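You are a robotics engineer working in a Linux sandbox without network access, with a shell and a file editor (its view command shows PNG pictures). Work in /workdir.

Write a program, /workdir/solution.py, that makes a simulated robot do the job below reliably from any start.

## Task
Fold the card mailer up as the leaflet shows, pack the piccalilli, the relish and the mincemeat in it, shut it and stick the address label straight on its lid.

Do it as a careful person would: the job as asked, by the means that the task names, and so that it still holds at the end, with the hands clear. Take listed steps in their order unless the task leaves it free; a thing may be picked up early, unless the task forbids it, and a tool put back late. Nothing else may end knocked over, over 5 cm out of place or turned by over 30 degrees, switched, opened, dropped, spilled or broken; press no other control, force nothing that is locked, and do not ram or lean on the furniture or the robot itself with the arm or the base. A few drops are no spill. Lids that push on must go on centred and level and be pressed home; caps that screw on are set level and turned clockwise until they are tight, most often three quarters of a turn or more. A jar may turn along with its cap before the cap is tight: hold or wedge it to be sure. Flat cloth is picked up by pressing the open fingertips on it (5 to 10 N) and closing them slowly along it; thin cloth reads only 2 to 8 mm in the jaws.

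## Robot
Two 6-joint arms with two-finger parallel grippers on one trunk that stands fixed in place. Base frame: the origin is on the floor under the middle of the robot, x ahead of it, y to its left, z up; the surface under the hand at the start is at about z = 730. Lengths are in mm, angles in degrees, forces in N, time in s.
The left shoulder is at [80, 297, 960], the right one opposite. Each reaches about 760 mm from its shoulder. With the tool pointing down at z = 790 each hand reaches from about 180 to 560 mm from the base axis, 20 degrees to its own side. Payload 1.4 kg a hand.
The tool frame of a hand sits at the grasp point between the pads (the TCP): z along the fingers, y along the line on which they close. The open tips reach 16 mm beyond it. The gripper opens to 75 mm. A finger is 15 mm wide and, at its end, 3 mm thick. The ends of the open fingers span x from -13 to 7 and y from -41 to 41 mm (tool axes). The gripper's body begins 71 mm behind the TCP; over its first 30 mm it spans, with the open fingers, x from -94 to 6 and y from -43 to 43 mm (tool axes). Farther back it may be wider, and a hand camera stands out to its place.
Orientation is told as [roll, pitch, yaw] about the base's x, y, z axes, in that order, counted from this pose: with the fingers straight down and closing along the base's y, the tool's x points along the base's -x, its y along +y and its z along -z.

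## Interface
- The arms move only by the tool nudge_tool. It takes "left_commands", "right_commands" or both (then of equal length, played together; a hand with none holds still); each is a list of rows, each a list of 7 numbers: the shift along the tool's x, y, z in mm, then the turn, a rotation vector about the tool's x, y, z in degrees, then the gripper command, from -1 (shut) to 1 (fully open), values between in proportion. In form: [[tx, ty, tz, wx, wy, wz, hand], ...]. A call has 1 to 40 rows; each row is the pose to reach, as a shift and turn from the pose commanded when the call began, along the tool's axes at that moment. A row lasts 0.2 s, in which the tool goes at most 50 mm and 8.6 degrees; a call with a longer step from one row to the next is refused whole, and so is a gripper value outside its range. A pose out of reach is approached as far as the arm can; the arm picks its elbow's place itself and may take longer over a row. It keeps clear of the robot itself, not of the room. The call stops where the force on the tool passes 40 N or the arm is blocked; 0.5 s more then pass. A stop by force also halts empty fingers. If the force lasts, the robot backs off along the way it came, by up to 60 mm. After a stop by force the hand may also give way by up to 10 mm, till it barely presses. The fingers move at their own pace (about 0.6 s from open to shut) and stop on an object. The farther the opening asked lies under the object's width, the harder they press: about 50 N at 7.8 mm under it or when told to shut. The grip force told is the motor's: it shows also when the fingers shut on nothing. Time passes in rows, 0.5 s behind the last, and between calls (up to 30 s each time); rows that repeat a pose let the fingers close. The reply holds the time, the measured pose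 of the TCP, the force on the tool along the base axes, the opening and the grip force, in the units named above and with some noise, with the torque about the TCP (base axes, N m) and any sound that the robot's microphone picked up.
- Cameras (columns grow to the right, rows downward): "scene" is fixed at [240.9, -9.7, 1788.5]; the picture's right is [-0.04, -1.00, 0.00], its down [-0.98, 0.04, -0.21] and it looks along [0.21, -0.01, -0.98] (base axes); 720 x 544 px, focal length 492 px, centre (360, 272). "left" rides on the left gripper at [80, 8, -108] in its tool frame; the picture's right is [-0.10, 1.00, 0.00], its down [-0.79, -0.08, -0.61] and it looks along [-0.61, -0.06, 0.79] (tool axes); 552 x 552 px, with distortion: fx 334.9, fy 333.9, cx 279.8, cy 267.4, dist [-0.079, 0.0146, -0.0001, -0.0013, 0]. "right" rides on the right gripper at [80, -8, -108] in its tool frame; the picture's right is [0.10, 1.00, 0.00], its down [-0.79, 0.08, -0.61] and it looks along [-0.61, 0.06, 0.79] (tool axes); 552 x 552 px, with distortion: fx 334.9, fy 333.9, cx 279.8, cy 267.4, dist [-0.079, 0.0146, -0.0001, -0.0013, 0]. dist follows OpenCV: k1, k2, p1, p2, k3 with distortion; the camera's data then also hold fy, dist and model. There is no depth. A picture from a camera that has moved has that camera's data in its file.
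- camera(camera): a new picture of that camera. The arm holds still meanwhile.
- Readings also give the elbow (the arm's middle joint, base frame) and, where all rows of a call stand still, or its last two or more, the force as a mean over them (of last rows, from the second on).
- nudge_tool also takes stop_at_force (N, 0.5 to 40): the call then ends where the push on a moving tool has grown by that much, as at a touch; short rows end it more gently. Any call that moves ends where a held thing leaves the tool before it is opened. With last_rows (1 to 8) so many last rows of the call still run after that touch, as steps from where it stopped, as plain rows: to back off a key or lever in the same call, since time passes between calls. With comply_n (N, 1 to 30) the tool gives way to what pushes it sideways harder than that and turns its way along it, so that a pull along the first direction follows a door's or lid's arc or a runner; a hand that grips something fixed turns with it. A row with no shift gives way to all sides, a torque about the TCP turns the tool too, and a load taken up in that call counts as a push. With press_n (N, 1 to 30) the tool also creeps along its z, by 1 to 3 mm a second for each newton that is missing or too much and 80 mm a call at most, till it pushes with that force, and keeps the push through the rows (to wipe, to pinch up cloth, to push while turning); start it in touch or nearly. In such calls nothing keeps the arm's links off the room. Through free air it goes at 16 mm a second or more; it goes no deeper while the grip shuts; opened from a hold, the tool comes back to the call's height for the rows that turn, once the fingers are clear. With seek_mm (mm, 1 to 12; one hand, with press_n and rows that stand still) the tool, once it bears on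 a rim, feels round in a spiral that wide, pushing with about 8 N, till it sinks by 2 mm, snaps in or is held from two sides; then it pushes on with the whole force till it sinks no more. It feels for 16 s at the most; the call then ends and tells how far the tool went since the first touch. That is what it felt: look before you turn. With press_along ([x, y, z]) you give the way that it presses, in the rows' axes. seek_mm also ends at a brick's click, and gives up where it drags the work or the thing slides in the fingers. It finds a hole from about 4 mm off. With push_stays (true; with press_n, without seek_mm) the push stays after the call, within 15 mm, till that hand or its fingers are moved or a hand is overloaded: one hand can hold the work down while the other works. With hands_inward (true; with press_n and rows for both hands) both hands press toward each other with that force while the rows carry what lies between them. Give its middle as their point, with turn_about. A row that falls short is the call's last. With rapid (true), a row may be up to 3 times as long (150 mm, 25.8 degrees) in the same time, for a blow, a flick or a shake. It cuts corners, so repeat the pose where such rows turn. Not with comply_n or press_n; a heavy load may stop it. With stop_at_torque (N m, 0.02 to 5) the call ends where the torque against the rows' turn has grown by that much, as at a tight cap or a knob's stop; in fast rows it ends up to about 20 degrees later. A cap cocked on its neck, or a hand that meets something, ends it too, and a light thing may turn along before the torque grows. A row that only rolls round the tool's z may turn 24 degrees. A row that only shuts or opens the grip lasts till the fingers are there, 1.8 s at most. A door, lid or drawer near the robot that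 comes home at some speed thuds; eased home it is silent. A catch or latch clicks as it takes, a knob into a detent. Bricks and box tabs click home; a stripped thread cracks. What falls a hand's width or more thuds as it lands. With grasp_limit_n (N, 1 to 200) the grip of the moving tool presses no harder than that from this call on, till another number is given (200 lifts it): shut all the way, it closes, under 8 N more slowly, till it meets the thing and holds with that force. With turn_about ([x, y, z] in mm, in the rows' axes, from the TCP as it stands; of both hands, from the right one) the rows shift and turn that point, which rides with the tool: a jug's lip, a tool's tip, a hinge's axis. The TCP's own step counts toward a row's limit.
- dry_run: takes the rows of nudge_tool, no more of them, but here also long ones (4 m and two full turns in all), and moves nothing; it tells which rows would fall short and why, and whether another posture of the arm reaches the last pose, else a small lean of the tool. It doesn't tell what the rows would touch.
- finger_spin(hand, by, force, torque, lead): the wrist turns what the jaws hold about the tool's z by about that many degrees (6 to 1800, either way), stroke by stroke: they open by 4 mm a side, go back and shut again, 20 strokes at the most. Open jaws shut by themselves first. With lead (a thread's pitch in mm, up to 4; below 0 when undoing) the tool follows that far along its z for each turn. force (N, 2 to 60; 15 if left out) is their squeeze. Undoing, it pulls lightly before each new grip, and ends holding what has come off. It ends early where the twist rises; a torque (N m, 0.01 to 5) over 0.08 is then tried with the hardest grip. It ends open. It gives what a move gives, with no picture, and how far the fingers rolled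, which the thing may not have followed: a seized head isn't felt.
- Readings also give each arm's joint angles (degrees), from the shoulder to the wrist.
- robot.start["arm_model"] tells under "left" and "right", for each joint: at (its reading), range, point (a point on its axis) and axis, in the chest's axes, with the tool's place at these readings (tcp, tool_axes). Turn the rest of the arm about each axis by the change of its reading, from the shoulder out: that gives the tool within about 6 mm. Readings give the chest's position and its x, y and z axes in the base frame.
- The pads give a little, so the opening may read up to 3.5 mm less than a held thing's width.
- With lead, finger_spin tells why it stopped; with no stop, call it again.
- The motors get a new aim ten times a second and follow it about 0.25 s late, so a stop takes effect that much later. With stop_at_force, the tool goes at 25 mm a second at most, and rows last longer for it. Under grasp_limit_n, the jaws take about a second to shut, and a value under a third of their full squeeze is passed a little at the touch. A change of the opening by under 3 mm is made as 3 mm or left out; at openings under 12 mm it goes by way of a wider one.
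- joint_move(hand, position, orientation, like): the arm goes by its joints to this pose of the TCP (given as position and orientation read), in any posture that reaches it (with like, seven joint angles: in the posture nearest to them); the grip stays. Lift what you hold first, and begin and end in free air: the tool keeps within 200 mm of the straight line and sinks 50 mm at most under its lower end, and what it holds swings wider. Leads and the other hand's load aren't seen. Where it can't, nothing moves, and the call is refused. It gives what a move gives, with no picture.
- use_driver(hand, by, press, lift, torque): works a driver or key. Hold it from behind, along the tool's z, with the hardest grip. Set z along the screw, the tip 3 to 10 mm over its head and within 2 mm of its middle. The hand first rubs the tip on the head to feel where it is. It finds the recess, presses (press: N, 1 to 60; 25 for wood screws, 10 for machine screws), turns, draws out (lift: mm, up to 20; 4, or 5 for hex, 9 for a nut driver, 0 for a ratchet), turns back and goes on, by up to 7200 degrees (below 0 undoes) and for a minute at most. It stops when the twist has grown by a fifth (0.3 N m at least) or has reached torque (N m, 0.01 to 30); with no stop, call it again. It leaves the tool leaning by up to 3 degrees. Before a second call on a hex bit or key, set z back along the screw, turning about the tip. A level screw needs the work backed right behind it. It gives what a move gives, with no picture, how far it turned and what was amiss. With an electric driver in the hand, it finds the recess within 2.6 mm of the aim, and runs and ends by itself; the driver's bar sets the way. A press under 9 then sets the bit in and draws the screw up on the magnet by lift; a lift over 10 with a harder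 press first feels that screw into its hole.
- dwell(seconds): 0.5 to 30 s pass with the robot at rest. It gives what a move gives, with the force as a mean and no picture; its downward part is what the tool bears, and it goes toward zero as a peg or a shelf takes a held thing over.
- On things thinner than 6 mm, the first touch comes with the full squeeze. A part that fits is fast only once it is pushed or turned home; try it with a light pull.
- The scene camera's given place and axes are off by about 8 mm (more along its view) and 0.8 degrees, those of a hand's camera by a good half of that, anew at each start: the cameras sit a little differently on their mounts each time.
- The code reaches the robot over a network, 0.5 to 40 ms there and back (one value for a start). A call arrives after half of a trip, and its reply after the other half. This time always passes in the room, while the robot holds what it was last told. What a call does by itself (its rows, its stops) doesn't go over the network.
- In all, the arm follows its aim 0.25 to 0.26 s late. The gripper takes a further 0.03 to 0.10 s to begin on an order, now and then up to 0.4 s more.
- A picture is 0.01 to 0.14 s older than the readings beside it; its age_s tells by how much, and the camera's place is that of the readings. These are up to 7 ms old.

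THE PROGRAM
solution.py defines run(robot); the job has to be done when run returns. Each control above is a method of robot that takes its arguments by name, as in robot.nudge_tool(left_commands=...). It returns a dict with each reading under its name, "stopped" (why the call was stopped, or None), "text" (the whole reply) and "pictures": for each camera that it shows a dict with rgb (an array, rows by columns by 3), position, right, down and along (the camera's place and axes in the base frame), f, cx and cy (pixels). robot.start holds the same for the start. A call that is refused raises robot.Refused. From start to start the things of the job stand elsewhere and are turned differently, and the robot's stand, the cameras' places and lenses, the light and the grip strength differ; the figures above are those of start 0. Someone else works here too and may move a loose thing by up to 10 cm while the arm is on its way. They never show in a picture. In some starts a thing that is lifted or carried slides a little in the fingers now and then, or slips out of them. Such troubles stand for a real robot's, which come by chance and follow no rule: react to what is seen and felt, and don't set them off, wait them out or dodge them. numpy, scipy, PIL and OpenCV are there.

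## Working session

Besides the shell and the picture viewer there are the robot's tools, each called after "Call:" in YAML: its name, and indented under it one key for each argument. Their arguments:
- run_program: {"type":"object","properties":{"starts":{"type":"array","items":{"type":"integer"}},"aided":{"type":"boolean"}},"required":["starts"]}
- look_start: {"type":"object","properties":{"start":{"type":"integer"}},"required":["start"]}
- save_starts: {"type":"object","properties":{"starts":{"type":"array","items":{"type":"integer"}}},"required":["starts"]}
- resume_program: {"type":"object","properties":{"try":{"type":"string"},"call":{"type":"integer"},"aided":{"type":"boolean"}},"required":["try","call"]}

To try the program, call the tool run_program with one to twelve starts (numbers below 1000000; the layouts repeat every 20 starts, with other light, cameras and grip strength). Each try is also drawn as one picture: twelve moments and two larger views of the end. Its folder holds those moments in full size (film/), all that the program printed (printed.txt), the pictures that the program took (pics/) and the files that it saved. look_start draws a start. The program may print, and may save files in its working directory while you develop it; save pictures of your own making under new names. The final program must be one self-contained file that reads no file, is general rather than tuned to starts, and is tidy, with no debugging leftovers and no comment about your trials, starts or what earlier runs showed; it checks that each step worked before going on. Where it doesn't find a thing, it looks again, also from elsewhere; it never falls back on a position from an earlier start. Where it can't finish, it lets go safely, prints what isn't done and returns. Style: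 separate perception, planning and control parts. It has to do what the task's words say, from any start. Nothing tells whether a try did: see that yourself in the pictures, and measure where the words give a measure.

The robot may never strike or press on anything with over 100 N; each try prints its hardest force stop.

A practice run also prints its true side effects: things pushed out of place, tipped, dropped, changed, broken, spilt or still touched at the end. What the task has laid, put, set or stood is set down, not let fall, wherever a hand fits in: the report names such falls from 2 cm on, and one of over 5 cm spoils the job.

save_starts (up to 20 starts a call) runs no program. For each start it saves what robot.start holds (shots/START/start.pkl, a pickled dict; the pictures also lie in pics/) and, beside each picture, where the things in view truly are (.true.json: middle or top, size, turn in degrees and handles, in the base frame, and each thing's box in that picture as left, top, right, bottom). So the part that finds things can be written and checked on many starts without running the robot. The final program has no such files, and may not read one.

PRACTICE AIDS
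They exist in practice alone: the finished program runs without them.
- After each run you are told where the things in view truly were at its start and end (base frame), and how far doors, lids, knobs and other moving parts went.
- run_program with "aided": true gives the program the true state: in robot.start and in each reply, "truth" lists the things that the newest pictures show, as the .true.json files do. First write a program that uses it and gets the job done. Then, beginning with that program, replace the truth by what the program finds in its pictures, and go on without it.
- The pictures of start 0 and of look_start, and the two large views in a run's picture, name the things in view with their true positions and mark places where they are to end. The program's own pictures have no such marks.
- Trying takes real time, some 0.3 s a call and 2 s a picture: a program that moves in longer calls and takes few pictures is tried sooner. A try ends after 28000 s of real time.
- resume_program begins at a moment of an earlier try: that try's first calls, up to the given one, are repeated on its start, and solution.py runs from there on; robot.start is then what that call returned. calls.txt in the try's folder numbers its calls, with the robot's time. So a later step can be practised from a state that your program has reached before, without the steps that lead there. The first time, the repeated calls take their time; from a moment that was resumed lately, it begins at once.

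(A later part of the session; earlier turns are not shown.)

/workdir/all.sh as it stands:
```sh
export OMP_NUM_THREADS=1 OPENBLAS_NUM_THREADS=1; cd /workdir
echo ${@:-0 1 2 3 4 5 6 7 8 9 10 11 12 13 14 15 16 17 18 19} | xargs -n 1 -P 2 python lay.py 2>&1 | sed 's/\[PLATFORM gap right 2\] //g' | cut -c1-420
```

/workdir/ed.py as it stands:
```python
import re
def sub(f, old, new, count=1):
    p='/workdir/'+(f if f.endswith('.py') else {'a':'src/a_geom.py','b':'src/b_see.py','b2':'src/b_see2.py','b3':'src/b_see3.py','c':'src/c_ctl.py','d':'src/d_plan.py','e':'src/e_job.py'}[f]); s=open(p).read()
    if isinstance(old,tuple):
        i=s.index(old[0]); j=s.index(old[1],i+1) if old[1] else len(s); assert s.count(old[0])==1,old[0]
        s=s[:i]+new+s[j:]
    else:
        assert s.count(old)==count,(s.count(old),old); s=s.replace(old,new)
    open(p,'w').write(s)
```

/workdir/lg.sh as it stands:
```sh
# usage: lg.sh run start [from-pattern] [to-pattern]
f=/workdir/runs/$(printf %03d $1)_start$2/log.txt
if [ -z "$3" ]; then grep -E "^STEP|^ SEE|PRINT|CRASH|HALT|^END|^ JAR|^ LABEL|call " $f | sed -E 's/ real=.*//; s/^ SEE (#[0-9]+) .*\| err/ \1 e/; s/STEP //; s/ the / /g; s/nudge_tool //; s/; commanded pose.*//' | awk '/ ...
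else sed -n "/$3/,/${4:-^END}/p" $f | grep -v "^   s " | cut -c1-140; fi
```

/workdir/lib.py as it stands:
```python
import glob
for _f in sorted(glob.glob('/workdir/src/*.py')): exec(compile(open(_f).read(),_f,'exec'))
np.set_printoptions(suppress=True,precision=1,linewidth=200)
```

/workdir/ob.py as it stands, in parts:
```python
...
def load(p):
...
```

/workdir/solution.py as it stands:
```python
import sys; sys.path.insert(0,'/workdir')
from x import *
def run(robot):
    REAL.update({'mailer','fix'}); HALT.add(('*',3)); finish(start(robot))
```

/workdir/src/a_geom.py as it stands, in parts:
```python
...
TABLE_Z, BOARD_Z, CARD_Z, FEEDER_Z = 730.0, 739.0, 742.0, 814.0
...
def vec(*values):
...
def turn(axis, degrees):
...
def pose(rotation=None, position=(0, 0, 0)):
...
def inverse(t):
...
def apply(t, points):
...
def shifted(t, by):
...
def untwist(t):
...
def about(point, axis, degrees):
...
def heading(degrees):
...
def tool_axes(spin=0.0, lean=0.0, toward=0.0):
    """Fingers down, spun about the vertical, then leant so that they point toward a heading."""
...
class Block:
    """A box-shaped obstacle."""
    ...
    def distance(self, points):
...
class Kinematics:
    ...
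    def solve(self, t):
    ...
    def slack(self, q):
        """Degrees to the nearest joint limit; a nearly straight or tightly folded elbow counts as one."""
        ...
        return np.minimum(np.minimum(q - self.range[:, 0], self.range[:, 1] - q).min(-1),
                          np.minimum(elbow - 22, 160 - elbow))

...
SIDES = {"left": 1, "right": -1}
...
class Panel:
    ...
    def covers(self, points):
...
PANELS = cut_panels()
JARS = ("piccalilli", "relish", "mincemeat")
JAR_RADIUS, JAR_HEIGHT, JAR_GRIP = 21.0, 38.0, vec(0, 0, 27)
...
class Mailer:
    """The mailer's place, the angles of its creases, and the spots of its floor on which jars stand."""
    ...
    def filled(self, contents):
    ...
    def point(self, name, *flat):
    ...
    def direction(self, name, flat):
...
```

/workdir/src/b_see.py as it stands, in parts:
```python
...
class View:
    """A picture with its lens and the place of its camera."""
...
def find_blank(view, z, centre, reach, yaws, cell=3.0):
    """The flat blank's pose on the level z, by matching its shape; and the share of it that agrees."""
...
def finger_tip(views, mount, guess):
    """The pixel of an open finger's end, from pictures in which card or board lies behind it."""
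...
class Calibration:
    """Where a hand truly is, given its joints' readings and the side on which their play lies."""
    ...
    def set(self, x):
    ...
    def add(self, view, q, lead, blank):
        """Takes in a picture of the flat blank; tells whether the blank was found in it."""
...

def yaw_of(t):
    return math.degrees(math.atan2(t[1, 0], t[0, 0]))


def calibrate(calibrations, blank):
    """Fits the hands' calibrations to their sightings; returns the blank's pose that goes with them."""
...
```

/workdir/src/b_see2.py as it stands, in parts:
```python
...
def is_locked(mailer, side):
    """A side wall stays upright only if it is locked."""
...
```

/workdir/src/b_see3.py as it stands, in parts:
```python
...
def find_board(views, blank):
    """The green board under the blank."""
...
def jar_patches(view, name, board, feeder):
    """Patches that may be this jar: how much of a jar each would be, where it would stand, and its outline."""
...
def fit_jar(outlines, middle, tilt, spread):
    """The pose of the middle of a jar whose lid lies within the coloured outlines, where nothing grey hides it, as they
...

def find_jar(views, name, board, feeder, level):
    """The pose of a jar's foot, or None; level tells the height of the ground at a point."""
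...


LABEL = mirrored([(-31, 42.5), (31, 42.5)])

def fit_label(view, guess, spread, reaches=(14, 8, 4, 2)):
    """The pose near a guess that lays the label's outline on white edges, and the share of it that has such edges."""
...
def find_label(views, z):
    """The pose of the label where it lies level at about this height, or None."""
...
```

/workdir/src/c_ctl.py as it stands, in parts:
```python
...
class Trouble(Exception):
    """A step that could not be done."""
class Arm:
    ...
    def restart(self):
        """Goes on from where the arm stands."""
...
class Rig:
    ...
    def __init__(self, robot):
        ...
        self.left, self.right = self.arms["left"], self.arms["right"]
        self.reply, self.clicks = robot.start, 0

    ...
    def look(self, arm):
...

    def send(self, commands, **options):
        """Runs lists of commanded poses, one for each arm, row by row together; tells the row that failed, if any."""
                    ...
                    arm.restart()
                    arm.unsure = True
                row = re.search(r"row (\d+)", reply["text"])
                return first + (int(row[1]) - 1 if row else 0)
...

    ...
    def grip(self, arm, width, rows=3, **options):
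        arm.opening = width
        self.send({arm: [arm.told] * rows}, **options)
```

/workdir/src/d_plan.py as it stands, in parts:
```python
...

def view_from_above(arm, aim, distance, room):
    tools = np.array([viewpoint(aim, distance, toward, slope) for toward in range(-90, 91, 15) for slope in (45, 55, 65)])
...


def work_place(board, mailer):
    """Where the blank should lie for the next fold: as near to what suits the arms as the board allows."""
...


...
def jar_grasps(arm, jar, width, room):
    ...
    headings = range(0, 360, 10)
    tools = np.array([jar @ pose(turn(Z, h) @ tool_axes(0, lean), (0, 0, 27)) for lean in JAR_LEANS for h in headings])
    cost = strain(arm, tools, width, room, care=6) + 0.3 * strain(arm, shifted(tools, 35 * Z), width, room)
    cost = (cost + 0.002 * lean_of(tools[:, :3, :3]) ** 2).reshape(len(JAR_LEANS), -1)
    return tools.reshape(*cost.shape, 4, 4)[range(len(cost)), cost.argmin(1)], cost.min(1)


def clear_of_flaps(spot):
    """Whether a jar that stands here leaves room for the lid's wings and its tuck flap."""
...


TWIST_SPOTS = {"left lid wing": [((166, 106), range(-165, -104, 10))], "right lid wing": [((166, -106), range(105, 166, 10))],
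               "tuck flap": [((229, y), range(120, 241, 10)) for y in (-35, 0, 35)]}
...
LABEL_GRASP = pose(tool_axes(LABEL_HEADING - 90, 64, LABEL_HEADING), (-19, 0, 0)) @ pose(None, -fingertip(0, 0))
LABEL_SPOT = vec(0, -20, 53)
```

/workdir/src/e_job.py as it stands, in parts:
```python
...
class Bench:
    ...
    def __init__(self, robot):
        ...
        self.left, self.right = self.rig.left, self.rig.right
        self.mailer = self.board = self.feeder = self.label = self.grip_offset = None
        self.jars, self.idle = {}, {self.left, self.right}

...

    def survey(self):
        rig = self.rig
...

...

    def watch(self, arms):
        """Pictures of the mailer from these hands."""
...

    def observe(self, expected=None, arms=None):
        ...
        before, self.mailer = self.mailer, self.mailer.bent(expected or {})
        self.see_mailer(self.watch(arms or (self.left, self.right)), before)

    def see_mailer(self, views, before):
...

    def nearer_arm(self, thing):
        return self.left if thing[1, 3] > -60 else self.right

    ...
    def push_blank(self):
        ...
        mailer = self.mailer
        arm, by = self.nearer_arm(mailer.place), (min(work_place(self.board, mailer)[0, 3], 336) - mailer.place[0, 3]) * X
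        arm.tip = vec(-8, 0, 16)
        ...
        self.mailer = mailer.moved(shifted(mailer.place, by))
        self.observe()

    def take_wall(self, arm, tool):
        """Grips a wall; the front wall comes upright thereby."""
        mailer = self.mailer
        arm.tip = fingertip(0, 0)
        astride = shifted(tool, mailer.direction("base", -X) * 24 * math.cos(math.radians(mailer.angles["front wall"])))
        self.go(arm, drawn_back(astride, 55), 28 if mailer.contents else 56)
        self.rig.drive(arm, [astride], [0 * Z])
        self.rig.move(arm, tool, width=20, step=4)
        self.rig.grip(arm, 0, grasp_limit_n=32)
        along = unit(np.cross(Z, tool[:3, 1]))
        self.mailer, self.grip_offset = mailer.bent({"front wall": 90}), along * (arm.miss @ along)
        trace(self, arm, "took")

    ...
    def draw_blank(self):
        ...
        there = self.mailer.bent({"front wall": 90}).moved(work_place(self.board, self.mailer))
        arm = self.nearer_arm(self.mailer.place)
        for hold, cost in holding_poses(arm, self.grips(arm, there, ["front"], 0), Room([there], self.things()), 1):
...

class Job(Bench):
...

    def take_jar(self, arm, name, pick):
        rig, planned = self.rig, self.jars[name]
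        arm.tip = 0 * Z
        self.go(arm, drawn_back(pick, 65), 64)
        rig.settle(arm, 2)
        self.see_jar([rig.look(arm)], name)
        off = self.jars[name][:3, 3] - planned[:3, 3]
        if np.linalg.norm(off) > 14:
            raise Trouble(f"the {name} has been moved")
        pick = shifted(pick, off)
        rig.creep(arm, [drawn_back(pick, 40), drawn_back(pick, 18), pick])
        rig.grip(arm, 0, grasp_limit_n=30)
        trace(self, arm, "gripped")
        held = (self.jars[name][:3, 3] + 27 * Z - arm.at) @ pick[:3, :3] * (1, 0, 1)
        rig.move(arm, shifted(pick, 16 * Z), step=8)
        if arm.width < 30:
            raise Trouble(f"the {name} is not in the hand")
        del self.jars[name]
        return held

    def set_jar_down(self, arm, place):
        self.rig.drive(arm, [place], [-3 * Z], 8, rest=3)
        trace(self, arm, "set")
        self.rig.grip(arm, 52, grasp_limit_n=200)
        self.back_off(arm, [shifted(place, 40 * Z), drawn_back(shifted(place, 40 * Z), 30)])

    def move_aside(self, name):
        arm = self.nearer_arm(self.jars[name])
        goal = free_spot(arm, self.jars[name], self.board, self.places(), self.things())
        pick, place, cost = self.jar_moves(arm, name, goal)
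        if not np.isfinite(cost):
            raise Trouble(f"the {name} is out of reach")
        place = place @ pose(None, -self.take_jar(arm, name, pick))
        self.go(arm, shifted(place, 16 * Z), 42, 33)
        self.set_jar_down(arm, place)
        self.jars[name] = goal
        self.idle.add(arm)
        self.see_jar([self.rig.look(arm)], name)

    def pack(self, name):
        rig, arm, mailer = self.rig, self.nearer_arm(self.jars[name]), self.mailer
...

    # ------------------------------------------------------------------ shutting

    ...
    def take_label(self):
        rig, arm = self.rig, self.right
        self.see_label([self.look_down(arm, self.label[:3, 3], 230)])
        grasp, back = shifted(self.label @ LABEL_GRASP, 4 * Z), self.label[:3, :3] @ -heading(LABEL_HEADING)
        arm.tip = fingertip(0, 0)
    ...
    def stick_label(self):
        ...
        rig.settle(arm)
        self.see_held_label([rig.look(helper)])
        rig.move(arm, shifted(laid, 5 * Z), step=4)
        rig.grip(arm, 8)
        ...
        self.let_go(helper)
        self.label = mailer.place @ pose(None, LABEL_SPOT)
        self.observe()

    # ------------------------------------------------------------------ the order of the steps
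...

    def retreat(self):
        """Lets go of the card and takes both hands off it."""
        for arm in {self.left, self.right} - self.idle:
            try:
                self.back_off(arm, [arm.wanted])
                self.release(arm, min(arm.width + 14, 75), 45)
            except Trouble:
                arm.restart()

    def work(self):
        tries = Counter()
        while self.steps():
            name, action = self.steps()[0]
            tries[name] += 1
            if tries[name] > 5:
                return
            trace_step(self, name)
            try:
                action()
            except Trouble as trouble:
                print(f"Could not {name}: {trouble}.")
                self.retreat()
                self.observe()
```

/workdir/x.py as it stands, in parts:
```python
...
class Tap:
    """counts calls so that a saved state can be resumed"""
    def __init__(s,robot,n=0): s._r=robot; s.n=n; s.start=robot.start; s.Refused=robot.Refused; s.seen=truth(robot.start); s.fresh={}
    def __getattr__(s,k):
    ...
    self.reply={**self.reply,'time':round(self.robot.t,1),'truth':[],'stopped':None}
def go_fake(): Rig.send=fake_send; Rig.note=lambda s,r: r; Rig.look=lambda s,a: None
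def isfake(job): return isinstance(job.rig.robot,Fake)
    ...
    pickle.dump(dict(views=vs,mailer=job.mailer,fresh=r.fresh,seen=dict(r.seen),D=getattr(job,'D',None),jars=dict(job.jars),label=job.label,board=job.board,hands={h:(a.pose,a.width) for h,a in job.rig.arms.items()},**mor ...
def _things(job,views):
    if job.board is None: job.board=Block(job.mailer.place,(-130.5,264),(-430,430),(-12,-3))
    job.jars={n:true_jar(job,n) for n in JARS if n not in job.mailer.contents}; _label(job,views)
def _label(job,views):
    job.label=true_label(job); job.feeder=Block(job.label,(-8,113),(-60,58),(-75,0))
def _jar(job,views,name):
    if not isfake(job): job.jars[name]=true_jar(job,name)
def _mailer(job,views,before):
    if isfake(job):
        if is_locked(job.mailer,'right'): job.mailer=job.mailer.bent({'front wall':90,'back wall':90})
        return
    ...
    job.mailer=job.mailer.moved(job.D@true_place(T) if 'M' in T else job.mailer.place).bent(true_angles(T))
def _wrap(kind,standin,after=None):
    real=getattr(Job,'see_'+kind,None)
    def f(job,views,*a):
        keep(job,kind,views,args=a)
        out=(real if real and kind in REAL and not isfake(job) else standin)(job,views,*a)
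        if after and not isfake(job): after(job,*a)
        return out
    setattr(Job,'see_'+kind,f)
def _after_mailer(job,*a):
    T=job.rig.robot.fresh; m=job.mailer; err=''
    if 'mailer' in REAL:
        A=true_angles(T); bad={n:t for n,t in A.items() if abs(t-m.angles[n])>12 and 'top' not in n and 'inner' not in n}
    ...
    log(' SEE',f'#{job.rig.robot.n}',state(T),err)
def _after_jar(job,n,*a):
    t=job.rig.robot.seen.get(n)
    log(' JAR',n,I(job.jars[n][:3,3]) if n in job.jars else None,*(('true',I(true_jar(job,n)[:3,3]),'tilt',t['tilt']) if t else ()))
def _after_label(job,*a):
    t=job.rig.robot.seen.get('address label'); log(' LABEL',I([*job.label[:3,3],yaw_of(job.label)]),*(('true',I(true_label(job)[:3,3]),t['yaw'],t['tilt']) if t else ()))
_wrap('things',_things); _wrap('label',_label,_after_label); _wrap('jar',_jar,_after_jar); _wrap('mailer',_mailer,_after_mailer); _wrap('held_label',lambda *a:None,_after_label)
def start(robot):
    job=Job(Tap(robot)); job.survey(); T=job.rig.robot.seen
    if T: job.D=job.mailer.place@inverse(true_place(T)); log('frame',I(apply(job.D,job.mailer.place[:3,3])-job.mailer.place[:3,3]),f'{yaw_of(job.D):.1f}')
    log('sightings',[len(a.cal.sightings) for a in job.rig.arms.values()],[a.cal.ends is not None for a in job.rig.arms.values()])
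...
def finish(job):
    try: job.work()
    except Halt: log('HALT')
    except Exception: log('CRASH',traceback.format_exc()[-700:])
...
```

```bash
cd /workdir && python - <<'EOF'
from ed import sub
sub('b3',('def find_jar(','LABEL = mirrored'),'''Lie = namedtuple("Lie", "doubt height tilt height_spread tilt_spread")
UPRIGHT = [Lie(0, 19, (0, 0), 1.2, 0.5), Lie(6, 18, (0, 0), 2, 12)]
ANYHOW = UPRIGHT + [Lie(12, 70, (0, 0), 6, 12)] + [Lie(12, 21, 90 * heading(h)[:2], 2, 20) for h in range(0, 360, 45)]


def find_jar(views, name, board, feeder, level, lies):
    """The pose of a jar's foot and its misfit, or None; level tells the height of the ground at a point."""
    found = [(*max(each, key=lambda f: f[0]), view) for view in views for each in [jar_patches(view, name, board, feeder)] if each]
    if not found:
        return None, np.inf
    most, place, *_ = max(found, key=lambda f: f[0])
    outlines = [(view, patch) for share, spot, patch, view in found if share > 0.6 * most and np.linalg.norm(spot - place) < 90]
    place = fit_jar(outlines, place - 9 * Z, (0, 0), vec(99, 99, 2, 0.5, 0.5))[0][:3, 3]
    best, least = None, np.inf
    for doubt, height, tilt, up, tip in lies:
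        if doubt < least:
            jar, misfit = fit_jar(outlines, vec(*place[:2], level(place) + height), tilt, vec(99, 99, up, tip, tip))
            if misfit + doubt < least:
                best, least = jar @ pose(None, -JAR_HEIGHT / 2 * Z), misfit + doubt
    return best if best[2, 2] < 0.7 else pose(None, apply(best, JAR_GRIP) - JAR_GRIP), least + 30 * max(0.7 - most, 0)


''')
sub('e',('    def survey(self)','    def watch(self'),'''    def spot_blank(self):
        """Roughly where the flat blank lies, by the fixed camera or else by those of the hands."""
        def search(view):
            return find_blank(view, CARD_Z, (370, -50), 280, np.arange(-30, 30.1, 2))

        found = [search(self.rig.look_at_scene())]
        for arm in (self.left, self.right):
            if max(score for _, score in found) < 0.35:
                self.rig.travel(arm, viewpoint(vec(400, -50, CARD_Z), 420, -60 * arm.side, 55))
                found.append(search(self.rig.look(arm)))
                self.park(arm)
        blank, score = max(found, key=lambda f: f[1])
        trace_note("blank", [f[1] for f in found])
        if score < 0.15:
            raise Trouble("the flat mailer is nowhere to be seen")
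        return blank

    def sight_blank(self, arm, blank):
        """Takes pictures of the blank from many sides for the hand's calibration."""
        views, arm.cal.sightings = [], []
        for tool in survey_poses(arm, blank):
            self.rig.travel(arm, tool)
            views.append(self.rig.look(arm))
            arm.cal.add(views[-1], arm.q, arm.lead, blank)
        ends = [finger_tip(views, arm.cal.given_mount, end) for end in Calibration.FINGER_ENDS]
        if all(end is not None for end in ends):
            arm.cal.ends = (views[0], np.array(ends))
        self.park(arm)

    def survey(self):
        """Finds the blank, and learns from it where the hands and their cameras truly are."""
        arms = (self.left, self.right)
        self.park(*arms)
        for _ in range(3):
            blank = self.spot_blank()
            for arm in arms:
                self.sight_blank(arm, blank)
            blank = calibrate([arm.cal for arm in arms], blank)
            for arm in arms:
                arm.wanted = arm.pose
            trace_note("agreeing", [arm.cal.agreeing(blank) for arm in arms])
            if all(arm.cal.agreeing(blank) >= 9 for arm in arms):
                self.mailer = Mailer(blank)
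                return
        raise Trouble("the pictures of the flat mailer do not agree")

    def look_down(self, arm, aim, distance, headings=range(-90, 91, 15)):
        self.go(arm, view_from_above(arm, aim, distance, self.room(), headings), 75)
        self.idle.add(arm)
        return self.rig.look(arm)

    def look_round(self, spots):
        return [self.look_down(self.nearer_arm(spot), spot, 400) for spot in spots]

    def look_everywhere(self):
        return self.look_round(apply(self.board.frame, [(x, y, 0) for y in (-400, -180, 400, 200, 0) for x in (-120, 150)]))

    def explore(self):
        """Finds the board, the label and the jars."""
        views = self.look_round([self.mailer.point("base", x, y, 0) for y in (-320, 320) for x in (0, 190)])
        self.board = find_board(views, self.mailer.place)
        if not (self.see_label(views) or self.see_label(self.look_everywhere())):
            raise Trouble("the label is nowhere to be seen")
        for name in JARS:
            self.see_jar(views, name)
        for name in set(JARS) - set(self.jars):
            self.locate(name)

    def see_label(self, views):
        label = find_label(views, FEEDER_Z)
        if label is not None:
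            self.label, self.feeder = label, Block(label, (-8, 113), (-60, 58), (BOARD_Z - FEEDER_Z, 0))
        return label is not None

    def level(self, point):
        """The height of the ground under a point."""
        if PANELS["base"].covers(apply(inverse(self.mailer.place), [point]))[0]:
            return CARD_Z
        return BOARD_Z if self.board.distance(vec(*point[:2], BOARD_Z)) < 1 else TABLE_Z

    def see_jar(self, views, name, lies=UPRIGHT, worst=np.inf):
        """Notes where a jar is, if the pictures show it well enough, and whether it is packed there; returns the misfit."""
        jar, misfit = find_jar(views, name, self.board, self.feeder, self.level, lies)
        if misfit < worst:
            within = inverse(self.mailer.place) @ jar
            contents = {other: spot for other, spot in self.mailer.contents.items() if other != name}
            self.jars[name] = jar
            if all(is_locked(self.mailer, side) for side in SIDES) and well_packed(name, within):
                contents[name] = within[:2, 3]
                del self.jars[name]
            self.mailer = self.mailer.filled(contents)
        return misfit

    def locate(self, name):
        """Looks for a jar where it was last seen, else everywhere; and from two more sides if it does not stand plainly."""
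        def close_look(*headings):
            place = apply(self.jars[name], JAR_GRIP)
            return self.look_down(self.nearer_arm(place), place, 300, *headings)

        views = [close_look()] if name in self.jars else []
        misfit = self.see_jar(views, name)
        if misfit == np.inf and self.see_jar(self.look_everywhere(), name) == np.inf:
            raise Trouble(f"the {name} is nowhere to be seen")
        if misfit > 8:
            self.see_jar(views + [close_look(range(-120, -29, 15)), close_look(range(15, 121, 15))], name, ANYHOW)

''')
sub('e','''        self.see_mailer(self.watch(arms or (self.left, self.right)), before)
''','''        views = self.watch(arms or (self.left, self.right))
        self.see_mailer(views, before)
        for name in list(self.jars):
            self.see_jar(views, name, worst=5)
''')
sub('e','''    def nearer_arm(self, thing):
        return self.left if thing[1, 3] > -60 else self.right''','''    def nearer_arm(self, point):
        return self.left if point[1] > -60 else self.right''')
sub('e','self.nearer_arm(mailer.place)','self.nearer_arm(mailer.place[:3, 3])')
sub('e','self.nearer_arm(self.mailer.place)','self.nearer_arm(self.mailer.place[:3, 3])')
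sub('e',('    def take_jar(','    # ------------------------------------------------------------------ shutting'),'''    def take_jar(self, arm, name, pick):
        """Grips a jar and lifts it a little; returns by how much it sits off the grasp point, in the tool's axes."""
        rig, planned = self.rig, self.jars[name]
        arm.tip = 0 * Z
        self.go(arm, drawn_back(pick, 65), 64)
        rig.settle(arm, 2)
        lost = planned[2, 2] > 0.7 and planned[2, 3] < CARD_Z + 20 and self.see_jar([rig.look(arm)], name) == np.inf
        grip = apply(self.jars.get(name, planned), JAR_GRIP)
        off = grip - apply(planned, JAR_GRIP)
        if lost or np.linalg.norm(off) > 16:
            raise Trouble(f"the {name} is no longer where it was")
        pick = shifted(pick, off)
        rig.creep(arm, [drawn_back(pick, 40), drawn_back(pick, 18), pick])
        rig.grip(arm, 0, grasp_limit_n=30)
        trace(self, arm, "gripped")
        off = (grip - arm.at) @ pick[:3, :3] * (1, 0, 1)
        self.carried = (arm, pick)
        self.jars.pop(name, None)
        rig.move(arm, shifted(pick, (BOARD_Z + 18 - min(planned[2, 3], BOARD_Z)) * Z), step=8)
        self.check_held(arm, name)
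        return off

    def check_held(self, arm, name):
        if arm.width < 30:
            self.carried, self.jars[name] = None, pose(None, (*self.rig.last_stop(arm)[:2], BOARD_Z))
            raise Trouble(f"the {name} is not in the hand")

    def set_jar_down(self, arm, place):
        self.rig.drive(arm, [place], [-3 * Z], 8, rest=3)
        trace(self, arm, "set")
        self.rig.grip(arm, 52, grasp_limit_n=200)
        self.carried = None
        self.back_off(arm, [shifted(place, 40 * Z), drawn_back(shifted(place, 40 * Z), 30)])

    def move_aside(self, name):
        self.locate(name)
        arm = self.nearer_arm(self.jars[name][:3, 3])
        goal = free_spot(arm, self.jars[name], self.board, self.places(), self.things())
        pick, place, cost = self.jar_moves(arm, name, goal)
        if not np.isfinite(cost):
            raise Trouble(f"the {name} is out of reach")
        place = place @ pose(None, -self.take_jar(arm, name, pick))
        self.go(arm, shifted(place, 16 * Z), 42, 33)
        self.check_held(arm, name)
        self.set_jar_down(arm, place)
        self.jars[name] = goal
        self.idle.add(arm)
        self.see_jar([self.rig.look(arm)], name)

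    def pack(self, name):
        self.locate(name)
        if name not in self.jars:
            return
        rig, arm, mailer = self.rig, self.nearer_arm(self.jars[name][:3, 3]), self.mailer
        goal = mailer.place @ pose(None, (*JAR_SLOTS[name], 0))
        pick, place, cost = self.jar_moves(arm, name, goal)
        if cost > 60 or not well_on(self.board, self.jars[name]):
            return self.move_aside(name)
        self.make_room(arm, place, shifted(place, 68 * Z))
        place = place @ pose(None, -self.take_jar(arm, name, pick))
        beside = shifted(place, mailer.direction("base", Y) * (arm.side * 140 - JAR_SLOTS[name][1]))
        if abs(apply(inverse(mailer.place), arm.at)[1]) > 200:
            self.go(arm, shifted(beside, 24 * Z), 42, 33)
            self.check_held(arm, name)
            rig.move(arm, shifted(beside, 66 * Z), shifted(place, 66 * Z))
        else:
            self.go(arm, shifted(place, 66 * Z), 42, 33)
        rig.settle(arm)
        self.check_held(arm, name)
        rig.creep(arm, [shifted(place, height * Z) for height in (56, 45, 28, 12)])
        self.check_held(arm, name)
        self.set_jar_down(arm, place)
        self.jars[name], view = goal, rig.look(arm)
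        for each in [name, *mailer.contents]:
            self.see_jar([view], each, worst=12)
        self.observe()

''')
sub('e','self.label = self.grip_offset = None','self.label = self.grip_offset = self.carried = None')
sub('e','''        self.see_label([self.look_down(arm, self.label[:3, 3], 230)])
''','''        if not (self.see_label([self.look_down(arm, self.label[:3, 3], 230)]) or self.see_label(self.look_everywhere())):
            raise Trouble("the label is not on its feeder")
''')
sub('e','''        self.see_held_label([rig.look(helper)])
''','''        self.see_held_label(self.watch([helper]))
''')
sub('e','''        self.label = mailer.place @ pose(None, LABEL_SPOT)
        self.observe()
''','''        self.observe()
        top = mailer.point("base", *LABEL_SPOT)
        label = find_label(self.watch([helper]) + [self.look_down(arm, top, 260)], top[2])
        if label is None:
            raise Trouble("the label is not on the lid")
        self.label = label
        trace_note("label", untwist(inverse(self.mailer.place) @ label).round(1))

    def see_held_label(self, views):
        label, seen = fit_label(views[0], self.right.pose @ LABEL_IN_HAND, vec(6, 6, 3, 6, 6, 6))
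        trace_note("held", untwist(inverse(self.right.pose @ LABEL_IN_HAND) @ label).round(1), round(seen, 2))
        if seen < 0.4:
            raise Trouble("the label is not in the hand")
''')
sub('e',('    def retreat(self)',None),'''    def retreat(self):
        """Puts back a jar that is being carried, lets go of the card and takes both hands off it."""
        for arm in {self.left, self.right} - self.idle:
            try:
                if self.carried and self.carried[0] is arm:
                    pick = self.carried[1]
                    self.rig.move(arm, shifted(arm.wanted, 40 * Z), shifted(pick, 70 * Z), shifted(pick, 16 * Z))
                    self.set_jar_down(arm, pick)
                else:
                    self.back_off(arm, [arm.wanted])
                    self.release(arm, min(arm.width + 14, 75), 45)
            except Trouble:
                arm.restart()

    def work(self):
        """Does the first step that is still to be done, and again, till none is left or one keeps failing."""
        tries, unsure = Counter(), False
        while self.steps():
            name, action = self.steps()[0]
            tries[name] += 1
            if tries[name] > 10:
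                return
            try:
                if unsure:
                    unsure = False
                    self.observe()
                else:
                    trace_step(self, name)
                    action()
            except Trouble as trouble:
                print(f"Could not {name}: {trouble}.")
                self.retreat()
                unsure = True

    def withdraw(self):
        for arm in (self.left, self.right):
            try:
                self.stow(arm)
            except Trouble as trouble:
                print(f"Could not stow a hand: {trouble}.")


def run(robot):
    job = Job(robot)
    try:
        job.survey()
        job.explore()
    except Trouble as trouble:
        print(f"Nothing is done: {trouble}.")
        return
    job.work()
    job.withdraw()
    left = [name for name, _ in job.steps()]
    print("Not done: " + "; ".join(left) + "." if left else "The mailer is folded, packed, shut and labelled.")
''')
sub('c','''    def send(self''','''    def look_at_scene(self):
        return View(self.robot.camera(camera="scene")["pictures"]["scene"])

    def last_stop(self, arm):
        """Where the hand was when a call last ended early since it gripped, else where it is."""
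        return self.stops.get(arm, arm.pose)[:3, 3]

    def send(self''')
sub('c','self.reply, self.clicks = robot.start, 0','self.reply, self.clicks, self.stops = robot.start, 0, {}')
sub('c','''                    arm.unsure = True
''','''                    arm.unsure, self.stops[arm] = True, arm.pose
''')
sub('c','''        arm.opening = width
        self.send''','''        arm.opening = width
        self.stops.pop(arm, None)
        self.send''')
sub('b','''

def yaw_of(t):''','''
    def agreeing(self, blank):
        """How many of the sightings fit a blank that lies here."""
        return np.sum(np.abs(self.misfit(self.x, blank)[:6 * len(self.sightings)]).reshape(-1, 6).max(1) < 8)


def yaw_of(t):''')
sub('d',('def view_from_above','def work_place'),'''def view_from_above(arm, aim, distance, room, headings):
    """A handy pose from which to look at a point, from farther off if need be."""
    ways = [(farther, toward, slope) for farther in (0, 70, 150) for toward in headings for slope in (35, 45, 55, 65)]
    tools = np.array([viewpoint(aim, distance + farther, toward, slope) for farther, toward, slope in ways])
    cost = strain(arm, tools, 75.0, room, care=20) + np.array(ways) @ (0.1, 0, -0.2) + 5 * tools[:, 0, 0]
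    return tools[cost.argmin()] if np.isfinite(cost.min()) else arm.wanted


''')
sub('d',('def clear_of_flaps','TWIST_SPOTS'),'''def well_packed(name, jar):
    """Whether a jar with this pose in the mailer stands near its slot, and leaves room for the wings and the tuck flap."""
    x, y, z = jar[:3, 3]
    return jar[2, 2] > 0.9 and z < 12 and -12 < x < 35 and abs(y) < 54 and abs(y - JAR_SLOTS[name][1]) < 12


''')
sub('d','LABEL_SPOT =','LABEL_IN_HAND = inverse(LABEL_GRASP) @ about(vec(-19, 0, 0), heading(LABEL_HEADING + 90), 27)\nLABEL_SPOT =')
sub('d','''    tools = np.array([jar @ pose(turn(Z, h) @ tool_axes(0, lean), (0, 0, 27)) for lean in JAR_LEANS for h in headings])
    cost = strain(arm, tools, width, room, care=6) + 0.3 * strain(arm, shifted(tools, 35 * Z), width, room)
''','''    tools = np.array([drawn_back(jar @ pose(turn(Z, h) @ tool_axes(0, lean), JAR_GRIP), 9 * (lean > 60))
                      for lean in JAR_LEANS for h in headings])
    cost = strain(arm, tools, width, room, care=6) + 0.3 * strain(arm, shifted(tools, 35 * Z), width, room)
''')
sub('a','np.minimum(elbow - 22, 160 - elbow))','np.minimum(np.maximum(elbow - 22, elbow / 3), 160 - elbow))')
sub('x.py',('def _things(','def _mailer('),'''def _label(job,views):
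    job.label=true_label(job); job.feeder=Block(job.label,(-8,113),(-60,58),(-75,0)); return True
def _jar(job,views,name,lies=None,worst=None):
    if name not in job.jars and name not in job.mailer.contents: job.jars[name]=true_jar(job,name)
    if name in job.jars and well_packed(name,inverse(job.mailer.place)@job.jars[name]): job.mailer=job.mailer.filled({**job.mailer.contents,name:JAR_SLOTS[name]}); del job.jars[name]
    return 0
''')
sub('x.py',('def _wrap(','def _after_mailer'),'''def _wrap(kind,standin,after=None):
    real=getattr(Job,'see_'+kind,None)
    def f(job,views,*a,**k):
        if isfake(job): return standin(job,views,*a,**k)
        if k.get('worst')!=5: keep(job,kind,views,args=a[:1])
        job.out=out=real(job,views,*a,**k)
        if after: after(job,*a[:1],**k)
        return out
    setattr(Job,'see_'+kind,f)
''')
sub('x.py',('def _after_jar','def _after_label'),'''def _after_jar(job,n,worst=np.inf):
    t=job.rig.robot.seen.get(n); j=job.jars.get(n); c=job.mailer.contents.get(n)
    p=j[:3,3] if j is not None else job.mailer.point('base',*c,0) if c is not None else 0*Z
    e=p-true_jar(job,n)[:3,3] if t else 0*Z
    if worst!=5 or np.abs(e).max()>10: log(' JAR',f'#{job.rig.robot.n}',n[:4],'in '+I(c) if c is not None else I(p),'LYING'*int(j is not None and j[2,2]<.9),f'fit {job.out:.0f}','err',I(e),'tilt '+str(t['tilt']) if t and t['tilt']>2 else '')
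''')
sub('x.py',("def _after_label","def start("),'''def _after_label(job,*a):
    t=job.rig.robot.seen.get('address label')
    if t and job.label is not None: log(' LABEL',job.out,'err',I(untwist(inverse(true_label(job))@job.label)[[0,1,2,5]]),t['tilt'])
_wrap('label',_label,_after_label); _wrap('jar',_jar,_after_jar); _wrap('mailer',_mailer,_after_mailer); _wrap('held_label',lambda *a:None)
lib.trace_note=lambda *a: log(' NOTE',*a)
''')
sub('x.py',"Rig.look=lambda s,a: None","Rig.look=lambda s,a: None; lib.find_board=lambda v,p: Block(p,(-130.5,264),(-430,430),(-12,-3)); lib.find_label=lambda v,z: SHUTTING_PLACE")
sub('x.py',"    try: job.work()\n","    try: job.work(); job.withdraw()\n")
sub('lg.sh'.replace('.sh','.py') if 0 else 'x.py',"if 'mailer' in REAL:","if True:")
EOF
sed -i 's/|^ LABEL|call /|^ LABEL|NOTE|call /' lg.sh
cat > t.py <<'EOF'
from x import *
job=restore(None,79,397) if 0 else None
job,n=pickle.load(open('runs/079_start12/at397.pkl','rb')); job.rig.robot=Fake(n); job.rig.robot.seen=job.seen; go_fake(); job.rig.stops={}; job.carried=None
HALT.add('fold the left wing'); HALT.add(('*',4)); finish(job)
EOF
python t.py; sh all.sh 1 12
```

```text
STEP pack the mincemeat #397 t=874 real=0 cpu=1
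   plan l inf |-0/30/180 -160/30/20
   plan l inf |-0/30/180 80/30/-100
PRINT Could not pack the mincemeat: the mincemeat is out of reach.
STEP pack the mincemeat #400 t=12 real=1 cpu=2
   plan l inf |-0/30/180 -160/30/20
   plan l inf |-0/30/180 80/30/-100
PRINT Could not pack the mincemeat: the mincemeat is out of reach.
STEP pack the mincemeat #403 t=23 real=1 cpu=3
HALT
END #403 t=23 real=1 ['pack the mincemeat']
L 12 mpa:0 mra:0 rfe:rl:40 ffw:16 db:0 fbw:54 fre:33 fle:37 frw:27 llb:12 flw:24 pp:3 pr:2 pm:192 15 pm:2 flw:6 frw:9 ftf:6 sl:25 slo:[NOTE label [0. 0. 0. 0. 0. 0.]] sim 1000 calls 426 cpu 33
L 1 mpa:1 mra:1 pb:0 rfe:rl:36 ffw:21 db:0 fbw:51 fre:36 fle:40 frw:27 llb:13 flw:26 pp:3 pr:2 pm:2 flw:6 frw:9 ftf:6 sl:25 slo:[NOTE label [0. 0. 0. 0. 0. 0.]] sim 1021 calls 419 cpu 33
```

```bash
cd /workdir && cat > t2.py <<'EOF'
from x import *
job,n=pickle.load(open('runs/079_start12/at397.pkl','rb')); a=job.left; jar=job.jars.pop('mincemeat'); room=job.room(); print(jar[:3,3],a.kin.base,a.kin.range.T,a.kin.links,a.kin.centre,a.kin.shoulder)
for lean in (45,55,60,65,70,75,80,85):
  for h in (-20,-10):
    t=drawn_back(jar@pose(turn(Z,h)@tool_axes(0,lean),JAR_GRIP),9)[None]; q=a.cal.solve(t)
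    print(lean,h,q[0].round(),a.kin.slack(q).round(),margins(a,t,64,room).ravel().round(), a.cal.solve(shifted(t,35*Z))[0,2].round())
EOF
python t2.py
```

```text
[770.4 159.1 730. ] [ 60.  299.9 919.2] [[-148.  -88.    2.  -88.    2. -118.]
 [ 173.  118.  175.   88.  178.  118.]] [np.float64(263.98003755025496), np.float64(252.29703237573764), np.float64(73.98421312768663)] [ -44.     0.1 -166.4] [ 20.  960.1]
45 -20 [ 10. 100.  -8.  44.  83.  -7.] [-10.] [-2. 14.] -9.0
45 -10 [ 11. 100.  -8.  43.  91.   1.] [-10.] [-1. 14.] -8.0
55 -20 [10. 96.  7. 23. 81. -6.] [2.] [ -2. -11.] 7.0
55 -10 [12. 95.  8. 22. 91.  1.] [3.] [ -1. -11.] 8.0
60 -20 [ 9. 95. 14. 13. 81. -5.] [5.] [ -2. -23.] 20.0
60 -10 [12. 90. 23.  8. 91.  1.] [8.] [ -1. -23.] 26.0
65 -20 [ 9. 85. 38. -7. 80. -5.] [16.] [ -2. -35.] 40.0
65 -10 [12. 84. 40. -8. 91.  1.] [18.] [ -1. -35.] 42.0
70 -20 [  9.  83.  46. -19.  80.  -4.] [24.] [ -2. -46.] 49.0
70 -10 [ 12.  82.  48. -20.  92.   1.] [26.] [ -1. -46.] 51.0
75 -20 [  9.  83.  51. -29.  79.  -3.] [29.] [ -2. -58.] 55.0
75 -10 [ 12.  82.  53. -30.  92.   0.] [31.] [ -1. -58.] 56.0
80 -20 [  9.  84.  54. -38.  79.  -2.] [32.] [ -2. -68.] 58.0
80 -10 [ 12.  84.  55. -39.  92.   0.] [33.] [ -1. -68.] 59.0
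85 -20 [  9.  87.  54. -46.  79.  -1.] [31.] [ -2. -78.] 59.0
85 -10 [ 12.  86.  56. -47.  92.   0.] [32.] [ -2. -78.] 61.0
```

```bash
cd /workdir && python - <<'EOF'
from ed import sub
sub('d','9 * (lean > 60)','9 * (lean > 50)')
sub('e','''        grip = apply(self.jars.get(name, planned), JAR_GRIP)
        off = grip - apply(planned, JAR_GRIP)
''','''        off = apply(self.jars.get(name, planned), JAR_GRIP) - apply(planned, JAR_GRIP)
''')
sub('e','off = (grip - arm.at) @ pick','off = -arm.miss @ pick')
EOF
cat > build.py <<'EOF'
import glob,re,ast,sys
s=''.join(open(f).read() for f in sorted(glob.glob('/workdir/src/*.py')))
s=re.sub(r'^ *trace(_\w+)?\(.*\n','',s,flags=re.M)
tree=ast.parse(s)
names=[n.name for n in ast.walk(tree) if isinstance(n,(ast.FunctionDef,ast.ClassDef))]+[t.id for n in tree.body if isinstance(n,ast.Assign) for t in ast.walk(n.targets[0]) if isinstance(t,ast.Name)]
print('unused',[n for n in names if len(re.findall(r'\b'+n+r'\b',s))<2 and n not in('run','__init__')],'lines',s.count('\n'),'long',sum(len(l)>130 for l in s.split('\n')))
open(sys.argv[1] if len(sys.argv)>1 else '/workdir/solution.py','w').write(s)
EOF
python build.py /tmp/sol.py
cat > dev_solution.py <<'EOF'
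import sys; sys.path.insert(0,'/workdir')
from x import *
def run(robot):
    HALT.add(('*',5)); finish(start(robot))
EOF
cp dev_solution.py solution.py
```

```text
unused [] lines 2631 long 5
```

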